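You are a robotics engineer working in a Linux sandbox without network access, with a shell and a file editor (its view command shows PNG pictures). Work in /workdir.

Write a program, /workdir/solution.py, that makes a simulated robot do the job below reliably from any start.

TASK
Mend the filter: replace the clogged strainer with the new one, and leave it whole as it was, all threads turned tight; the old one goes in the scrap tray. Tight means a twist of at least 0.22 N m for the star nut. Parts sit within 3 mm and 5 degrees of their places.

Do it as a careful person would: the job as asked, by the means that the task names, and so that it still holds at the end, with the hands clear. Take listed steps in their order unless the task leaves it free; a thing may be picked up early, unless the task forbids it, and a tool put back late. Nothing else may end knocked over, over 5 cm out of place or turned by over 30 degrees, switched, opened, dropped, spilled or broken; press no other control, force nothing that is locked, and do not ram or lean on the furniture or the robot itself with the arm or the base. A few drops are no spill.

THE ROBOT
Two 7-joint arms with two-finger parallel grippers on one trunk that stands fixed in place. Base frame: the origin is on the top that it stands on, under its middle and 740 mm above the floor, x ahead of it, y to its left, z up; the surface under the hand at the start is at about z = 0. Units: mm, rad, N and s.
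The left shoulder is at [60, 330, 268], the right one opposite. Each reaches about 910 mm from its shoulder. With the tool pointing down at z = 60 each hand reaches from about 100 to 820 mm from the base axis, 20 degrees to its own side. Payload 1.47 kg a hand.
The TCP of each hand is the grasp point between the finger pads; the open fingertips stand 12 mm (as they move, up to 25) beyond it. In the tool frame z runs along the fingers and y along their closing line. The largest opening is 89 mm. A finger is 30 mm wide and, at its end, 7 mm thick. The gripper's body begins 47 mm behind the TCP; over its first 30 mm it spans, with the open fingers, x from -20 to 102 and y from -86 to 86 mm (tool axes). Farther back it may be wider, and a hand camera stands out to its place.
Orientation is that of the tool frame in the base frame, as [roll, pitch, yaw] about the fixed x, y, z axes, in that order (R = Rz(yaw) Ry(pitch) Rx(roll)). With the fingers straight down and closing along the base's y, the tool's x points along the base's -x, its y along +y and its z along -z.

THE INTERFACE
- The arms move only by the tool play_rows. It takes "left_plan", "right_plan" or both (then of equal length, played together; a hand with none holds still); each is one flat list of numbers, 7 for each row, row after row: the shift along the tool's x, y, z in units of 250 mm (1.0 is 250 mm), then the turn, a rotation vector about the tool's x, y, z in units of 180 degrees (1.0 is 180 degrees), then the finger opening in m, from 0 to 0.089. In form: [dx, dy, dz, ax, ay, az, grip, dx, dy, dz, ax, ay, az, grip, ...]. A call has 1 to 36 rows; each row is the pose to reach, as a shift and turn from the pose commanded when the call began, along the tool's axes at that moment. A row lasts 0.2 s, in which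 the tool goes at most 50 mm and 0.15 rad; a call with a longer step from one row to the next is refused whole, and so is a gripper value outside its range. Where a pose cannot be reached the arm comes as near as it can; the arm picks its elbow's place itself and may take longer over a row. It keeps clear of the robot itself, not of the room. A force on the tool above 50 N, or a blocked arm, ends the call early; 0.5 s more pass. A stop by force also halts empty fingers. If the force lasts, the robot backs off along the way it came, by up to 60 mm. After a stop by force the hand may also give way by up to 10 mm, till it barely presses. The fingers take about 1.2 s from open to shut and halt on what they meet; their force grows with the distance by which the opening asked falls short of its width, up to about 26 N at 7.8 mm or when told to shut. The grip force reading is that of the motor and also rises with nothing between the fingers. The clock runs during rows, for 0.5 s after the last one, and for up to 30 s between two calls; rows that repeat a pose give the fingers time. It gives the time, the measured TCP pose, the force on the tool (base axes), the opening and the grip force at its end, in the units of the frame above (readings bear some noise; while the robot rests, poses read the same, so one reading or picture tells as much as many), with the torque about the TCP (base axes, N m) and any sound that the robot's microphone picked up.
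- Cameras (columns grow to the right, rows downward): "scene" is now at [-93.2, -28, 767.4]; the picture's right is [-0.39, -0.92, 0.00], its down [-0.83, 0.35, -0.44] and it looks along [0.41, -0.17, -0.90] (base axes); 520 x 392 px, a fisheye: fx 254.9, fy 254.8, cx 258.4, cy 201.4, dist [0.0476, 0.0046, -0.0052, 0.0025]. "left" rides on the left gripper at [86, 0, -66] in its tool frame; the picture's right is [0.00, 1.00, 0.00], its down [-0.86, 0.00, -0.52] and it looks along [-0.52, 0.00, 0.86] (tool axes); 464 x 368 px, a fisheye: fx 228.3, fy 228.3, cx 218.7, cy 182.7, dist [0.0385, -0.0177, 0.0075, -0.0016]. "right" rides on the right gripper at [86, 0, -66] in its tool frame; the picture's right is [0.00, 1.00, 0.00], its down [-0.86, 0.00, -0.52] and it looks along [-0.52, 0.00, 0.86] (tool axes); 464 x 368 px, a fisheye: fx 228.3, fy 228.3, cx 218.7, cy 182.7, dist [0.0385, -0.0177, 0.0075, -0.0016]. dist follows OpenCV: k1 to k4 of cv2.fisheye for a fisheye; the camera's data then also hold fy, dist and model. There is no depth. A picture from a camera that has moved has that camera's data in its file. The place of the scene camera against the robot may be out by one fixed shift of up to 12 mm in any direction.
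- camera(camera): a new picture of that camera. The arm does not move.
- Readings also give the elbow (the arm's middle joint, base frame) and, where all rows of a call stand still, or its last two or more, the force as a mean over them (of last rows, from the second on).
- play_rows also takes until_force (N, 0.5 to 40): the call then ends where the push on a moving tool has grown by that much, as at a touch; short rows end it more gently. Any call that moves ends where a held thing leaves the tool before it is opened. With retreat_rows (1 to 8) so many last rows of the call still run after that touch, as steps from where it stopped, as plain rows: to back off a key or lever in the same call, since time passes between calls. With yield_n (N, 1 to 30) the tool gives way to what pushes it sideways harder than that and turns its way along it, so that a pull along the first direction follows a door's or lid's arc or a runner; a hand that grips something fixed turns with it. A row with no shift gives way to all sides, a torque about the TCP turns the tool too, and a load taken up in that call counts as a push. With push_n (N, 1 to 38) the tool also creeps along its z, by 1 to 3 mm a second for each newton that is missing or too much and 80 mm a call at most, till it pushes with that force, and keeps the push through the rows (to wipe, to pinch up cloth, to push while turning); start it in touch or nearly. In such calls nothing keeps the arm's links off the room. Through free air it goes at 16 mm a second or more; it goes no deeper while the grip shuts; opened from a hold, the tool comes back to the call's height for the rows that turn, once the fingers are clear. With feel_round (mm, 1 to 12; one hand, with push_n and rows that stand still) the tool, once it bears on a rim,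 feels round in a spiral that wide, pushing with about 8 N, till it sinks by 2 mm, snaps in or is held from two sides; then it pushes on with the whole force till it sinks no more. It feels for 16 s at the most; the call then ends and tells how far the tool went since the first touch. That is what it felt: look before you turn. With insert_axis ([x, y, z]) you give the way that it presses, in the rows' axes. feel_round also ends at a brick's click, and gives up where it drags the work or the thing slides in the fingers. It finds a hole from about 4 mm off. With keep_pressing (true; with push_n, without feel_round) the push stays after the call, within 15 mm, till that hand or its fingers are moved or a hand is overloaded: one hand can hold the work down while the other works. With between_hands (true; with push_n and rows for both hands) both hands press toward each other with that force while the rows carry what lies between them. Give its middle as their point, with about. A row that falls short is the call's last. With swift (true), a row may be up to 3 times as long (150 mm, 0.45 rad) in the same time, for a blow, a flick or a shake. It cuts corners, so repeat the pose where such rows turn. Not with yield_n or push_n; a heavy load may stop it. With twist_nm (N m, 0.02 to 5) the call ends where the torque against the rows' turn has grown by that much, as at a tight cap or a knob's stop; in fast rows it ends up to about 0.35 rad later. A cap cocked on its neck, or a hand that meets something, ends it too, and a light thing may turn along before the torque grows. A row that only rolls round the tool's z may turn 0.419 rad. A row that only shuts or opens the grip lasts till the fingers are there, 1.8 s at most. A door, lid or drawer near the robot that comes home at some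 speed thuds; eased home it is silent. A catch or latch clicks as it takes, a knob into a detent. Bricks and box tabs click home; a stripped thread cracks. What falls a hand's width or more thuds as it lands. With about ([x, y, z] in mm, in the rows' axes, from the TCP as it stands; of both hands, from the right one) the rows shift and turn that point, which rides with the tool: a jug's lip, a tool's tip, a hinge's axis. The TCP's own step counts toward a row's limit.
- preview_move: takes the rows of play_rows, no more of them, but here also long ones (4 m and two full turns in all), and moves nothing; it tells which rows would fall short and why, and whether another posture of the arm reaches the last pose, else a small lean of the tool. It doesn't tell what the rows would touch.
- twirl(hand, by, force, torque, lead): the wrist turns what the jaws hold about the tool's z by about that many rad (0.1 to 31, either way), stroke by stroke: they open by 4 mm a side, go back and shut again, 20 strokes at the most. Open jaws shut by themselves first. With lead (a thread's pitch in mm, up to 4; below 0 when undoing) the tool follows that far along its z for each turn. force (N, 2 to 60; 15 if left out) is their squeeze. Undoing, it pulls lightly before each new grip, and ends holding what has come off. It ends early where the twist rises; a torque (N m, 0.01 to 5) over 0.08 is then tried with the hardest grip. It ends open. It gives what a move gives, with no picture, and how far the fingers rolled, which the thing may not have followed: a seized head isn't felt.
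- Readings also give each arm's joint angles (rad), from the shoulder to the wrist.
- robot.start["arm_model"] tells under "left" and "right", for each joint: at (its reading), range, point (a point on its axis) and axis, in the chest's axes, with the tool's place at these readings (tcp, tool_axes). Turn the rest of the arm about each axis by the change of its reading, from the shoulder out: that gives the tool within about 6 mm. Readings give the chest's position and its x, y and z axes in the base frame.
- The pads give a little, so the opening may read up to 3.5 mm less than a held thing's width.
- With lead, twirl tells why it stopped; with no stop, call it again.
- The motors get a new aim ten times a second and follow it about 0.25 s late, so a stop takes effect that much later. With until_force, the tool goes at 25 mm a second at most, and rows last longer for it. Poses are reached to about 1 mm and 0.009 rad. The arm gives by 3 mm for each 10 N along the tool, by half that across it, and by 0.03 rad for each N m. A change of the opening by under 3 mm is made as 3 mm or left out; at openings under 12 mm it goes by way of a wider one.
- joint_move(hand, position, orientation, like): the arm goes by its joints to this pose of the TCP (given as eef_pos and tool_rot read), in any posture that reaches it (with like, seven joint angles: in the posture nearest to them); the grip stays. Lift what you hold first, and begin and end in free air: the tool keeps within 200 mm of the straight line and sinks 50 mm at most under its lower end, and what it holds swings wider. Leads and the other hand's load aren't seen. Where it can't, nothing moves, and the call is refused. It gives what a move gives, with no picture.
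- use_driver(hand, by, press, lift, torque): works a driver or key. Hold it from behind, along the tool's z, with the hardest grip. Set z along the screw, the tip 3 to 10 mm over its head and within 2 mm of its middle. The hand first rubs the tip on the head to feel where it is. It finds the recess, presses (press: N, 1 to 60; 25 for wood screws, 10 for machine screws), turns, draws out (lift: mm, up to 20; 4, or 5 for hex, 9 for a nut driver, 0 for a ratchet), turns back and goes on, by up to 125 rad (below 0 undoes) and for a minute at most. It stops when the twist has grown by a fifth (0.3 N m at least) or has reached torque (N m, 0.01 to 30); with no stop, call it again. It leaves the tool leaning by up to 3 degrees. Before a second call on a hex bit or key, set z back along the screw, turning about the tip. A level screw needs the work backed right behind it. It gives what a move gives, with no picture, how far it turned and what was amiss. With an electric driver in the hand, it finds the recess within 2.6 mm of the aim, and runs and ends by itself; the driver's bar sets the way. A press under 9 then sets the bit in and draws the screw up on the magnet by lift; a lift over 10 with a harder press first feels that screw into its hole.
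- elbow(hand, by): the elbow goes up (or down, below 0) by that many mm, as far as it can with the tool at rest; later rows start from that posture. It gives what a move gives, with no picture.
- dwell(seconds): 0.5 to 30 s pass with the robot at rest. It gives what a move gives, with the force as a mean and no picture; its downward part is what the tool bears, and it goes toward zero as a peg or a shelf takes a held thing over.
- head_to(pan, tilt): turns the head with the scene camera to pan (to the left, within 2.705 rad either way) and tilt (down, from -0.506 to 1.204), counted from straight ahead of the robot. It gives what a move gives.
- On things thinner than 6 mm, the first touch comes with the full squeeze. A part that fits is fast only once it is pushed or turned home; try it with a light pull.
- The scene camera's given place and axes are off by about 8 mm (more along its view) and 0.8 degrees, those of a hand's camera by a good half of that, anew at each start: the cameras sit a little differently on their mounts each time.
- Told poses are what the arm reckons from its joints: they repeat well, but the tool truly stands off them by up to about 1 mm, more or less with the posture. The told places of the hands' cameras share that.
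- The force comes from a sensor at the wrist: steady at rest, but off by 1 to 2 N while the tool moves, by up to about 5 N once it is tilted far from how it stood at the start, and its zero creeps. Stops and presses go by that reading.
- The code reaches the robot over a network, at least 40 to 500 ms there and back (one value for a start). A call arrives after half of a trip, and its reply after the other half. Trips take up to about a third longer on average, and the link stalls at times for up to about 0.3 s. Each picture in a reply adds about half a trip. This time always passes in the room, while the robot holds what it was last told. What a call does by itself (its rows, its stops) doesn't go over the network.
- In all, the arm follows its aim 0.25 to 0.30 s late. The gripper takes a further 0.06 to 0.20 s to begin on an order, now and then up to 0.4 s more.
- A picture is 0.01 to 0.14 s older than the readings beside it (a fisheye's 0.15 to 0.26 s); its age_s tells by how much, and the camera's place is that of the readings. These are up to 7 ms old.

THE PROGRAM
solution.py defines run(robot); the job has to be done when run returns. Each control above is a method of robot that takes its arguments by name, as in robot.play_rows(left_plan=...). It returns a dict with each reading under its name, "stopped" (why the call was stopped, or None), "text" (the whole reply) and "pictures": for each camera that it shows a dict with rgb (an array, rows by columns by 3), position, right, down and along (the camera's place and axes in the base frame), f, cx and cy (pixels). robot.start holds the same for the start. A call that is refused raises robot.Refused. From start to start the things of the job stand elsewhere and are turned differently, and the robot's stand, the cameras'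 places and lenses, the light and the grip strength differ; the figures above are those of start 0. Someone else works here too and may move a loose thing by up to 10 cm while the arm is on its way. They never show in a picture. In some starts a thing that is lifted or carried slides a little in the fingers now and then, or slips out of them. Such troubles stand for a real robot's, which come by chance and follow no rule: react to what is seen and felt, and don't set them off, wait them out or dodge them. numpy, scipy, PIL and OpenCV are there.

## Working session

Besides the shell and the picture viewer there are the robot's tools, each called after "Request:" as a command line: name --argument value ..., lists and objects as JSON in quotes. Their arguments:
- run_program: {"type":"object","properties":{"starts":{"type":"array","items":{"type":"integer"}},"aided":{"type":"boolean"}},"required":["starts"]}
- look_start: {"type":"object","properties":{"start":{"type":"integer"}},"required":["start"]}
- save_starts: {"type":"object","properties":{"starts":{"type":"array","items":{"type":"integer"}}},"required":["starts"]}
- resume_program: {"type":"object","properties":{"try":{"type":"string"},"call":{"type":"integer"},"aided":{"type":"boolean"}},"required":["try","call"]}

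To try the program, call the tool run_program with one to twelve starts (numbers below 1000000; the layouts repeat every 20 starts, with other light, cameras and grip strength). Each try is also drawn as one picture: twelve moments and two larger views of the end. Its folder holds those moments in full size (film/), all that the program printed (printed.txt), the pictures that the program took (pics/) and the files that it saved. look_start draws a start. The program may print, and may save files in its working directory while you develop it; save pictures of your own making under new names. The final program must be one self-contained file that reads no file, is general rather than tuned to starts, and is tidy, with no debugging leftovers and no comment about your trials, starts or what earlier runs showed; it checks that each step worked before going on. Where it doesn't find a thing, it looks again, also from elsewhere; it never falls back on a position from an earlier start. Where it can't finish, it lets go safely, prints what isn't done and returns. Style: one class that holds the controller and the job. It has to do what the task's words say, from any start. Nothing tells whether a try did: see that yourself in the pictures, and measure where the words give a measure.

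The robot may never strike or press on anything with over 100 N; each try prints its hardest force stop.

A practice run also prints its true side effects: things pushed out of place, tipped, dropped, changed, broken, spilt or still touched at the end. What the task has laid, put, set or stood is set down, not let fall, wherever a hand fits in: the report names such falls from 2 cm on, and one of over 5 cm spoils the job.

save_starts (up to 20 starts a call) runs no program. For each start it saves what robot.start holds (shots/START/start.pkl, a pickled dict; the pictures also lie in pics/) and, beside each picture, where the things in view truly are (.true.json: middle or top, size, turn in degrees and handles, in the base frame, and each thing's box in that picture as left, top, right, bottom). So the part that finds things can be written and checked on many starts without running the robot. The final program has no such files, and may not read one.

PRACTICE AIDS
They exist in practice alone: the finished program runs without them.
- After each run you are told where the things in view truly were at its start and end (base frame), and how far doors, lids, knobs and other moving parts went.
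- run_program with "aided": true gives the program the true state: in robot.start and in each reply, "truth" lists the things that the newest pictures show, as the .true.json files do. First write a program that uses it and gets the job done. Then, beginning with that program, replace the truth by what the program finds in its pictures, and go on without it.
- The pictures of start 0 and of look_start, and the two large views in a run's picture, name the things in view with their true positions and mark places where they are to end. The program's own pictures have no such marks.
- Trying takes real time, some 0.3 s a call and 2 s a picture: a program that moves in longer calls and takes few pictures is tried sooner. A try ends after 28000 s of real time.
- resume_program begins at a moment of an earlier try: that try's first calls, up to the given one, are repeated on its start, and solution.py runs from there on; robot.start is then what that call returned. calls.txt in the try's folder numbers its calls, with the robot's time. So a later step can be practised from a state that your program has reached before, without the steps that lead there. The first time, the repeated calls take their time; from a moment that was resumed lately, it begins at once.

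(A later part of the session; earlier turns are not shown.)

Request:
run_program --starts '[201,202,205,206,207,208,209,210,211,212,213,214]' --aided false

```text
start 201: the program ran to its end; ended at 495 s after 313 calls; force stops 0; side effects: none; picture: runs/058_start201/film.png
truly, at the start (base frame, mm): strainer middle [233.0, 225.0, 36.0], turned 27.0 degrees; filter dome middle [290.0, 100.0, 85.0], turned -90.0 degrees; star nut middle [290.0, 100.0, 139.0], turned -90.0 degrees; clogged strainer middle [290.0, 100.0, 76.0], turned -90.0 degrees; scrap top [320.0, -260.0, 4.0], turned -90.0 degrees; leaflet middle [485.0, 185.0, 133.0], turned -94.0 degrees; scrap tray middle [320.0, -260.0, 18.0], turned -90.0 degrees
truly, at the end (base frame, mm): strainer middle [290.0, 100.0, 76.0], turned 24.0 degrees; filter dome middle [290.0, 100.0, 85.0], turned -99.0 degrees; star nut middle [290.0, 100.0, 139.0], turned -129.0 degrees; clogged strainer middle [321.0, -259.0, 40.0], turned -97.0 degrees; scrap top [320.0, -260.0, 4.0], turned -90.0 degrees; scrap tray middle [320.0, -260.0, 18.0], turned -90.0 degrees; leaflet middle [485.0, 185.0, 133.0], turned -94.0 degrees
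The filter is mended.

start 202: the program ran to its end; ended at 590 s after 323 calls; force stops 0; side effects: none; picture: runs/058_start202/film.png
truly, at the start (base frame, mm): strainer middle [292.0, 219.0, 36.0], turned -58.0 degrees; filter dome middle [290.0, 100.0, 85.0], turned -90.0 degrees; star nut middle [290.0, 100.0, 139.0], turned -90.0 degrees; clogged strainer middle [290.0, 100.0, 76.0], turned -90.0 degrees; scrap top [320.0, -260.0, 4.0], turned -90.0 degrees; leaflet middle [548.0, 149.0, 133.0], turned -95.0 degrees; scrap tray middle [320.0, -260.0, 18.0], turned -90.0 degrees
truly, at the end (base frame, mm): strainer middle [290.0, 100.0, 76.0], turned -58.0 degrees; filter dome middle [290.0, 100.0, 85.0], turned -90.0 degrees; star nut middle [290.0, 100.0, 139.0], turned -111.0 degrees; clogged strainer middle [320.0, -247.0, 40.0], turned -96.0 degrees; scrap top [320.0, -260.0, 4.0], turned -90.0 degrees; scrap tray middle [320.0, -260.0, 18.0], turned -90.0 degrees; parts tub middle [600.0, 550.0, 35.0], turned -3.0 degrees
The filter is mended.

start 205: the program ran to its end; ended at 620 s after 366 calls; force stops 0; side effects: none; picture: runs/058_start205/film.png
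truly, at the start (base frame, mm): strainer middle [185.0, 99.0, 36.0], turned -51.0 degrees; filter dome middle [240.0, 200.0, 85.0], turned -90.0 degrees; star nut middle [240.0, 200.0, 139.0], turned -90.0 degrees; clogged strainer middle [240.0, 200.0, 76.0], turned -90.0 degrees; scrap top [270.0, -160.0, 4.0], turned -90.0 degrees; leaflet middle [425.0, 229.0, 133.0], turned -84.0 degrees; parts tub middle [550.0, 650.0, 35.0], turned -3.0 degrees; scrap tray middle [270.0, -160.0, 18.0], turned -90.0 degrees
truly, at the end (base frame, mm): strainer middle [240.0, 200.0, 76.0], turned -50.0 degrees; filter dome middle [240.0, 200.0, 85.0], turned -80.0 degrees; star nut middle [240.0, 200.0, 139.0], turned 114.0 degrees; clogged strainer middle [281.0, -152.0, 40.0], turned -90.0 degrees; scrap top [270.0, -160.0, 4.0], turned -90.0 degrees; leaflet middle [425.0, 229.0, 133.0], turned -84.0 degrees; scrap tray middle [270.0, -160.0, 18.0], turned -90.0 degrees
Trying again: the star nut slipped out of the fingers.
The filter is mended.

start 206: the program ran to its end; ended at 605 s after 324 calls; force stops 0; side effects: none; picture: runs/058_start206/film.png
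truly, at the start (base frame, mm): strainer middle [370.0, 62.0, 36.0], turned -60.0 degrees; filter dome middle [290.0, 100.0, 85.0], turned -90.0 degrees; star nut middle [290.0, 100.0, 139.0], turned -90.0 degrees; clogged strainer middle [290.0, 100.0, 76.0], turned -90.0 degrees; scrap top [320.0, -260.0, 4.0], turned -90.0 degrees; leaflet middle [551.0, 172.0, 133.0], turned -85.0 degrees; scrap tray middle [320.0, -260.0, 18.0], turned -90.0 degrees
truly, at the end (base frame, mm): strainer middle [290.0, 100.0, 76.0], turned 180.0 degrees; filter dome middle [290.0, 100.0, 85.0], turned -99.0 degrees; star nut middle [290.0, 100.0, 139.0], turned -115.0 degrees; clogged strainer middle [326.0, -255.0, 40.0], turned -102.0 degrees; scrap top [320.0, -260.0, 4.0], turned -90.0 degrees; scrap tray middle [320.0, -260.0, 18.0], turned -90.0 degrees
The filter is mended.

start 207: the program ran to its end; ended at 621 s after 315 calls; force stops 0; side effects: none; picture: runs/058_start207/film.png
truly, at the start (base frame, mm): strainer middle [254.0, 355.0, 36.0], turned 79.0 degrees; filter dome middle [240.0, 200.0, 85.0], turned -90.0 degrees; star nut middle [240.0, 200.0, 139.0], turned -90.0 degrees; clogged strainer middle [240.0, 200.0, 76.0], turned -90.0 degrees; scrap top [270.0, -160.0, 4.0], turned -90.0 degrees; leaflet middle [448.0, 192.0, 133.0], turned -81.0 degrees
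truly, at the end (base frame, mm): strainer middle [240.0, 200.0, 76.0], turned 47.0 degrees; filter dome middle [241.0, 200.0, 85.0], turned -90.0 degrees; star nut middle [240.0, 200.0, 139.0], turned -130.0 degrees; clogged strainer middle [267.0, -165.0, 40.0], turned -90.0 degrees; scrap top [270.0, -160.0, 4.0], turned -90.0 degrees; leaflet middle [448.0, 192.0, 133.0], turned -81.0 degrees; scrap tray middle [270.0, -160.0, 18.0], turned -90.0 degrees
The filter is mended.

start 208: the program ran to its end; ended at 549 s after 310 calls; force stops 0; side effects: none; picture: runs/058_start208/film.png
truly, at the start (base frame, mm): strainer middle [247.0, 309.0, 36.0], turned 20.0 degrees; filter dome middle [290.0, 50.0, 85.0], turned -90.0 degrees; star nut middle [290.0, 50.0, 139.0], turned -90.0 degrees; clogged strainer middle [290.0, 50.0, 76.0], turned -90.0 degrees; scrap top [320.0, -310.0, 4.0], turned -90.0 degrees; leaflet middle [546.0, -2.0, 133.0], turned -80.0 degrees; scrap tray middle [320.0, -310.0, 18.0], turned -90.0 degrees
truly, at the end (base frame, mm): strainer middle [290.0, 50.0, 76.0], turned 4.0 degrees; filter dome middle [289.0, 49.0, 85.0], turned -90.0 degrees; star nut middle [290.0, 50.0, 139.0], turned -147.0 degrees; clogged strainer middle [324.0, -310.0, 40.0], turned -108.0 degrees; scrap top [320.0, -310.0, 4.0], turned -90.0 degrees; scrap tray middle [320.0, -310.0, 18.0], turned -90.0 degrees; parts tub middle [600.0, 500.0, 35.0], turned -3.0 degrees
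The filter is mended.

start 209: the program ran to its end; ended at 591 s after 369 calls; force stops 0; side effects: none; picture: runs/058_start209/film.png
truly, at the start (base frame, mm): strainer middle [319.0, 186.0, 36.0], turned -100.0 degrees; filter dome middle [290.0, 50.0, 85.0], turned -90.0 degrees; star nut middle [290.0, 50.0, 139.0], turned -90.0 degrees; clogged strainer middle [290.0, 50.0, 76.0], turned -90.0 degrees; scrap top [320.0, -310.0, 4.0], turned -90.0 degrees; leaflet middle [542.0, -53.0, 133.0], turned -98.0 degrees; scrap tray middle [320.0, -310.0, 18.0], turned -90.0 degrees
truly, at the end (base frame, mm): strainer middle [290.0, 51.0, 76.0], turned -101.0 degrees; filter dome middle [290.0, 50.0, 85.0], turned -90.0 degrees; star nut middle [290.0, 50.0, 139.0], turned 112.0 degrees; clogged strainer middle [318.0, -301.0, 40.0], turned -106.0 degrees; scrap top [320.0, -310.0, 4.0], turned -90.0 degrees; scrap tray middle [320.0, -310.0, 18.0], turned -90.0 degrees; parts tub middle [600.0, 500.0, 35.0], turned -3.0 degrees
Trying again: the dome slipped out of the fingers.
The filter is mended.

start 210: the program ran to its end; ended at 515 s after 324 calls; force stops 0; side effects: none; picture: runs/058_start210/film.png
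truly, at the start (base frame, mm): strainer middle [155.0, 60.0, 36.0], turned -73.0 degrees; filter dome middle [240.0, 50.0, 85.0], turned -90.0 degrees; star nut middle [240.0, 50.0, 139.0], turned -90.0 degrees; clogged strainer middle [240.0, 50.0, 76.0], turned -90.0 degrees; scrap top [270.0, -310.0, 4.0], turned -90.0 degrees; leaflet middle [483.0, 124.0, 133.0], turned -109.0 degrees; scrap tray middle [270.0, -310.0, 18.0], turned -90.0 degrees
truly, at the end (base frame, mm): strainer middle [240.0, 50.0, 76.0], turned -74.0 degrees; filter dome middle [240.0, 50.0, 85.0], turned -89.0 degrees; star nut middle [240.0, 50.0, 139.0], turned -115.0 degrees; clogged strainer middle [273.0, -317.0, 40.0], turned -109.0 degrees; scrap top [270.0, -310.0, 4.0], turned -90.0 degrees; scrap tray middle [270.0, -310.0, 18.0], turned -90.0 degrees; parts tub middle [550.0, 500.0, 35.0], turned -3.0 degrees
The filter is mended.

start 211: the program ran to its end; ended at 560 s after 338 calls; force stops 0; side effects: none; picture: runs/058_start211/film.png
truly, at the start (base frame, mm): strainer middle [145.0, 191.0, 36.0], turned -104.0 degrees; filter dome middle [290.0, 50.0, 85.0], turned -90.0 degrees; star nut middle [290.0, 50.0, 139.0], turned -90.0 degrees; clogged strainer middle [290.0, 50.0, 76.0], turned -90.0 degrees; scrap top [320.0, -310.0, 4.0], turned -90.0 degrees; leaflet middle [533.0, 103.0, 133.0], turned -107.0 degrees; scrap tray middle [320.0, -310.0, 18.0], turned -90.0 degrees
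truly, at the end (base frame, mm): strainer middle [289.0, 50.0, 76.0], turned -105.0 degrees; filter dome middle [290.0, 50.0, 85.0], turned -90.0 degrees; star nut middle [290.0, 50.0, 139.0], turned -114.0 degrees; clogged strainer middle [321.0, -307.0, 40.0], turned -108.0 degrees; scrap top [320.0, -310.0, 4.0], turned -90.0 degrees; scrap tray middle [320.0, -310.0, 18.0], turned -90.0 degrees; parts tub middle [600.0, 500.0, 35.0], turned -3.0 degrees
The filter is mended.

start 212: the program ran to its end; ended at 603 s after 379 calls; force stops 0; side effects: none; picture: runs/058_start212/film.png
truly, at the start (base frame, mm): strainer middle [339.0, 140.0, 36.0], turned -100.0 degrees; filter dome middle [290.0, 50.0, 85.0], turned -90.0 degrees; star nut middle [290.0, 50.0, 139.0], turned -90.0 degrees; clogged strainer middle [290.0, 50.0, 76.0], turned -90.0 degrees; scrap top [320.0, -310.0, 4.0], turned -90.0 degrees; leaflet middle [582.0, 134.0, 133.0], turned -84.0 degrees; scrap tray middle [320.0, -310.0, 18.0], turned -90.0 degrees
truly, at the end (base frame, mm): strainer middle [290.0, 50.0, 76.0], turned 105.0 degrees; filter dome middle [290.0, 49.0, 85.0], turned -61.0 degrees; star nut middle [290.0, 50.0, 139.0], turned -176.0 degrees; clogged strainer middle [322.0, -302.0, 40.0], turned -107.0 degrees; scrap top [320.0, -310.0, 4.0], turned -90.0 degrees; scrap tray middle [320.0, -310.0, 18.0], turned -90.0 degrees; parts tub middle [600.0, 500.0, 35.0], turned -3.0 degrees
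Trying again: the dome slipped out of the fingers.
The filter is mended.

start 213: the program ran to its end; ended at 519 s after 307 calls; force stops 0; side effects: none; picture: runs/058_start213/film.png
truly, at the start (base frame, mm): strainer middle [348.0, 255.0, 36.0], turned 99.0 degrees; filter dome middle [290.0, 150.0, 85.0], turned -90.0 degrees; star nut middle [290.0, 150.0, 139.0], turned -90.0 degrees; clogged strainer middle [290.0, 150.0, 76.0], turned -90.0 degrees; scrap top [320.0, -210.0, 4.0], turned -90.0 degrees; leaflet middle [540.0, 20.0, 133.0], turned -88.0 degrees; scrap tray middle [320.0, -210.0, 18.0], turned -90.0 degrees
truly, at the end (base frame, mm): strainer middle [290.0, 150.0, 76.0], turned 97.0 degrees; filter dome middle [291.0, 150.0, 85.0], turned -90.0 degrees; star nut middle [290.0, 150.0, 139.0], turned -117.0 degrees; clogged strainer middle [326.0, -204.0, 40.0], turned -90.0 degrees; scrap top [320.0, -210.0, 4.0], turned -90.0 degrees; scrap tray middle [320.0, -210.0, 18.0], turned -90.0 degrees
The filter is mended.

start 214: the program ran to its end; ended at 616 s after 321 calls; force stops 0; side effects: none; picture: runs/058_start214/film.png
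truly, at the start (base frame, mm): strainer middle [218.0, 168.0, 36.0], turned 44.0 degrees; filter dome middle [290.0, 0.0, 85.0], turned -90.0 degrees; star nut middle [290.0, 0.0, 139.0], turned -90.0 degrees; clogged strainer middle [290.0, 0.0, 76.0], turned -90.0 degrees; scrap top [320.0, -360.0, 4.0], turned -90.0 degrees; leaflet middle [564.0, 90.0, 133.0], turned -85.0 degrees; scrap tray middle [320.0, -360.0, 18.0], turned -90.0 degrees
truly, at the end (base frame, mm): strainer middle [290.0, 0.0, 76.0], turned 45.0 degrees; filter dome middle [289.0, 0.0, 85.0], turned -90.0 degrees; star nut middle [290.0, 0.0, 139.0], turned -115.0 degrees; clogged strainer middle [326.0, -357.0, 40.0], turned -124.0 degrees; scrap top [320.0, -360.0, 4.0], turned -90.0 degrees; scrap tray middle [320.0, -360.0, 18.0], turned -90.0 degrees; parts tub middle [600.0, 450.0, 35.0], turned -3.0 degrees
The filter is mended.
```

View /workdir/runs/058_start212/film.png

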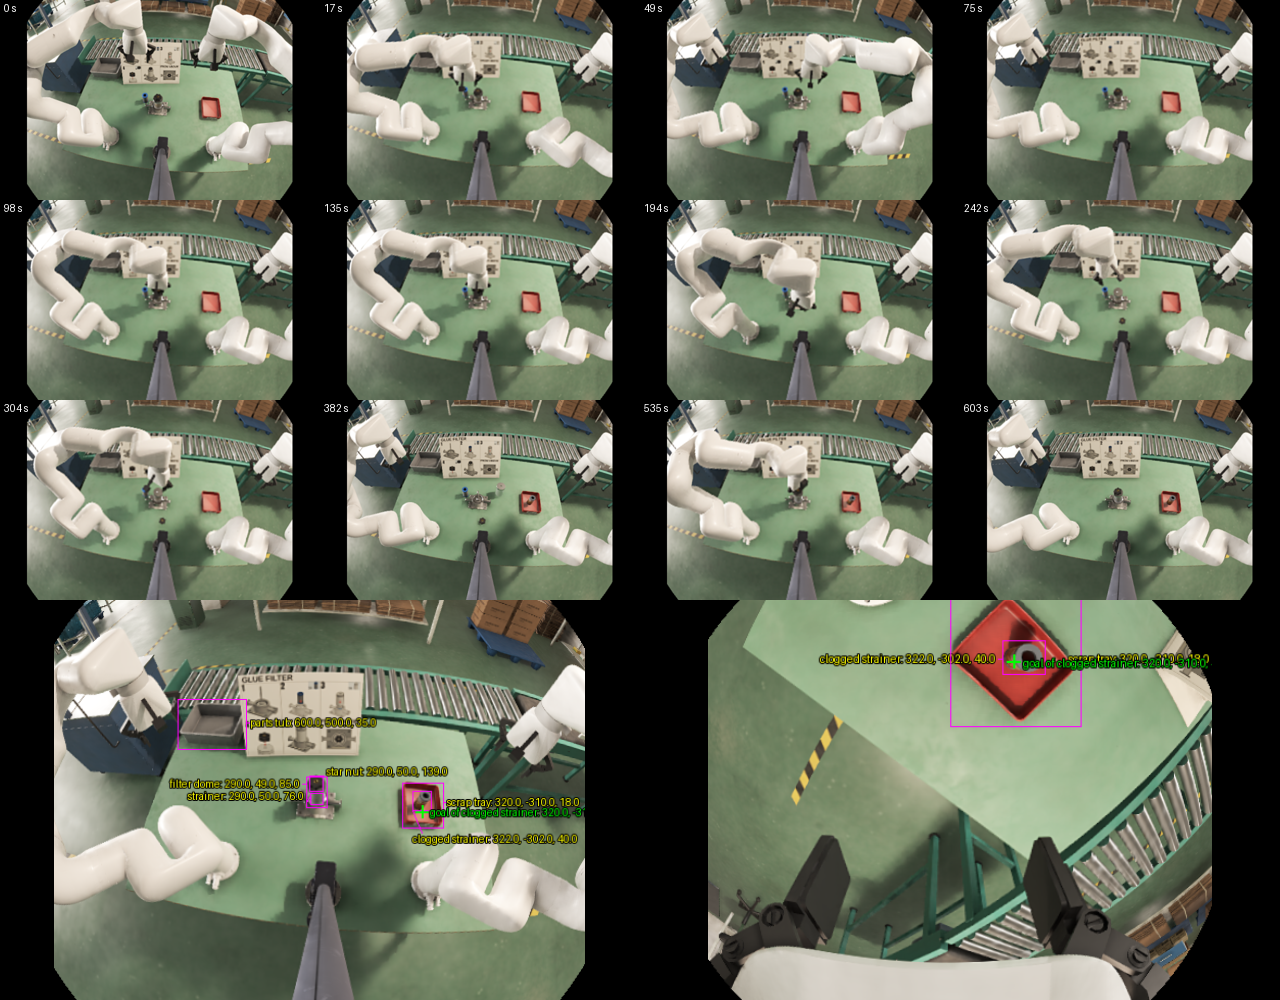

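```bash
cd /workdir && ls runs/058_start212 runs/058_start212/film && tail -32 runs/058_start212/calls.txt | cut -c1-260 && cmp solution.py old/final_058.py && echo unchanged
```

```text
runs/058_start212:
calls.txt
film
film.png
pics
printed.txt
solution.py

runs/058_start212/film:
00_0s.png
01_17s.png
02_49s.png
03_75s.png
04_98s.png
05_135s.png
06_194s.png
07_242s.png
08_304s.png
09_382s.png
10_535s.png
11_603s.png
348 510.7 s play_rows
349 513.5 s play_rows
350 518.7 s play_rows
351 521.6 s play_rows
352 526.7 s play_rows
353 529.5 s play_rows
354 534.9 s play_rows
355 537.7 s play_rows
356 542.8 s play_rows
357 545.6 s play_rows
358 550.8 s play_rows
359 553.6 s play_rows
360 558.6 s play_rows
361 561.4 s play_rows
362 566.8 s play_rows
363 569.6 s play_rows
364 574.7 s play_rows
365 577.6 s play_rows
366 582.9 s play_rows
367 584.3 s play_rows
368 588.1 s play_rows
369 588.9 s play_rows
370 589.8 s play_rows
371 590.6 s play_rows
372 591.5 s play_rows
373 592.9 s play_rows
374 594.2 s play_rows
375 595.3 s dwell
376 595.5 s camera
377 596.6 s play_rows
378 601.7 s play_rows
379 603.3 s elbow
unchanged
```

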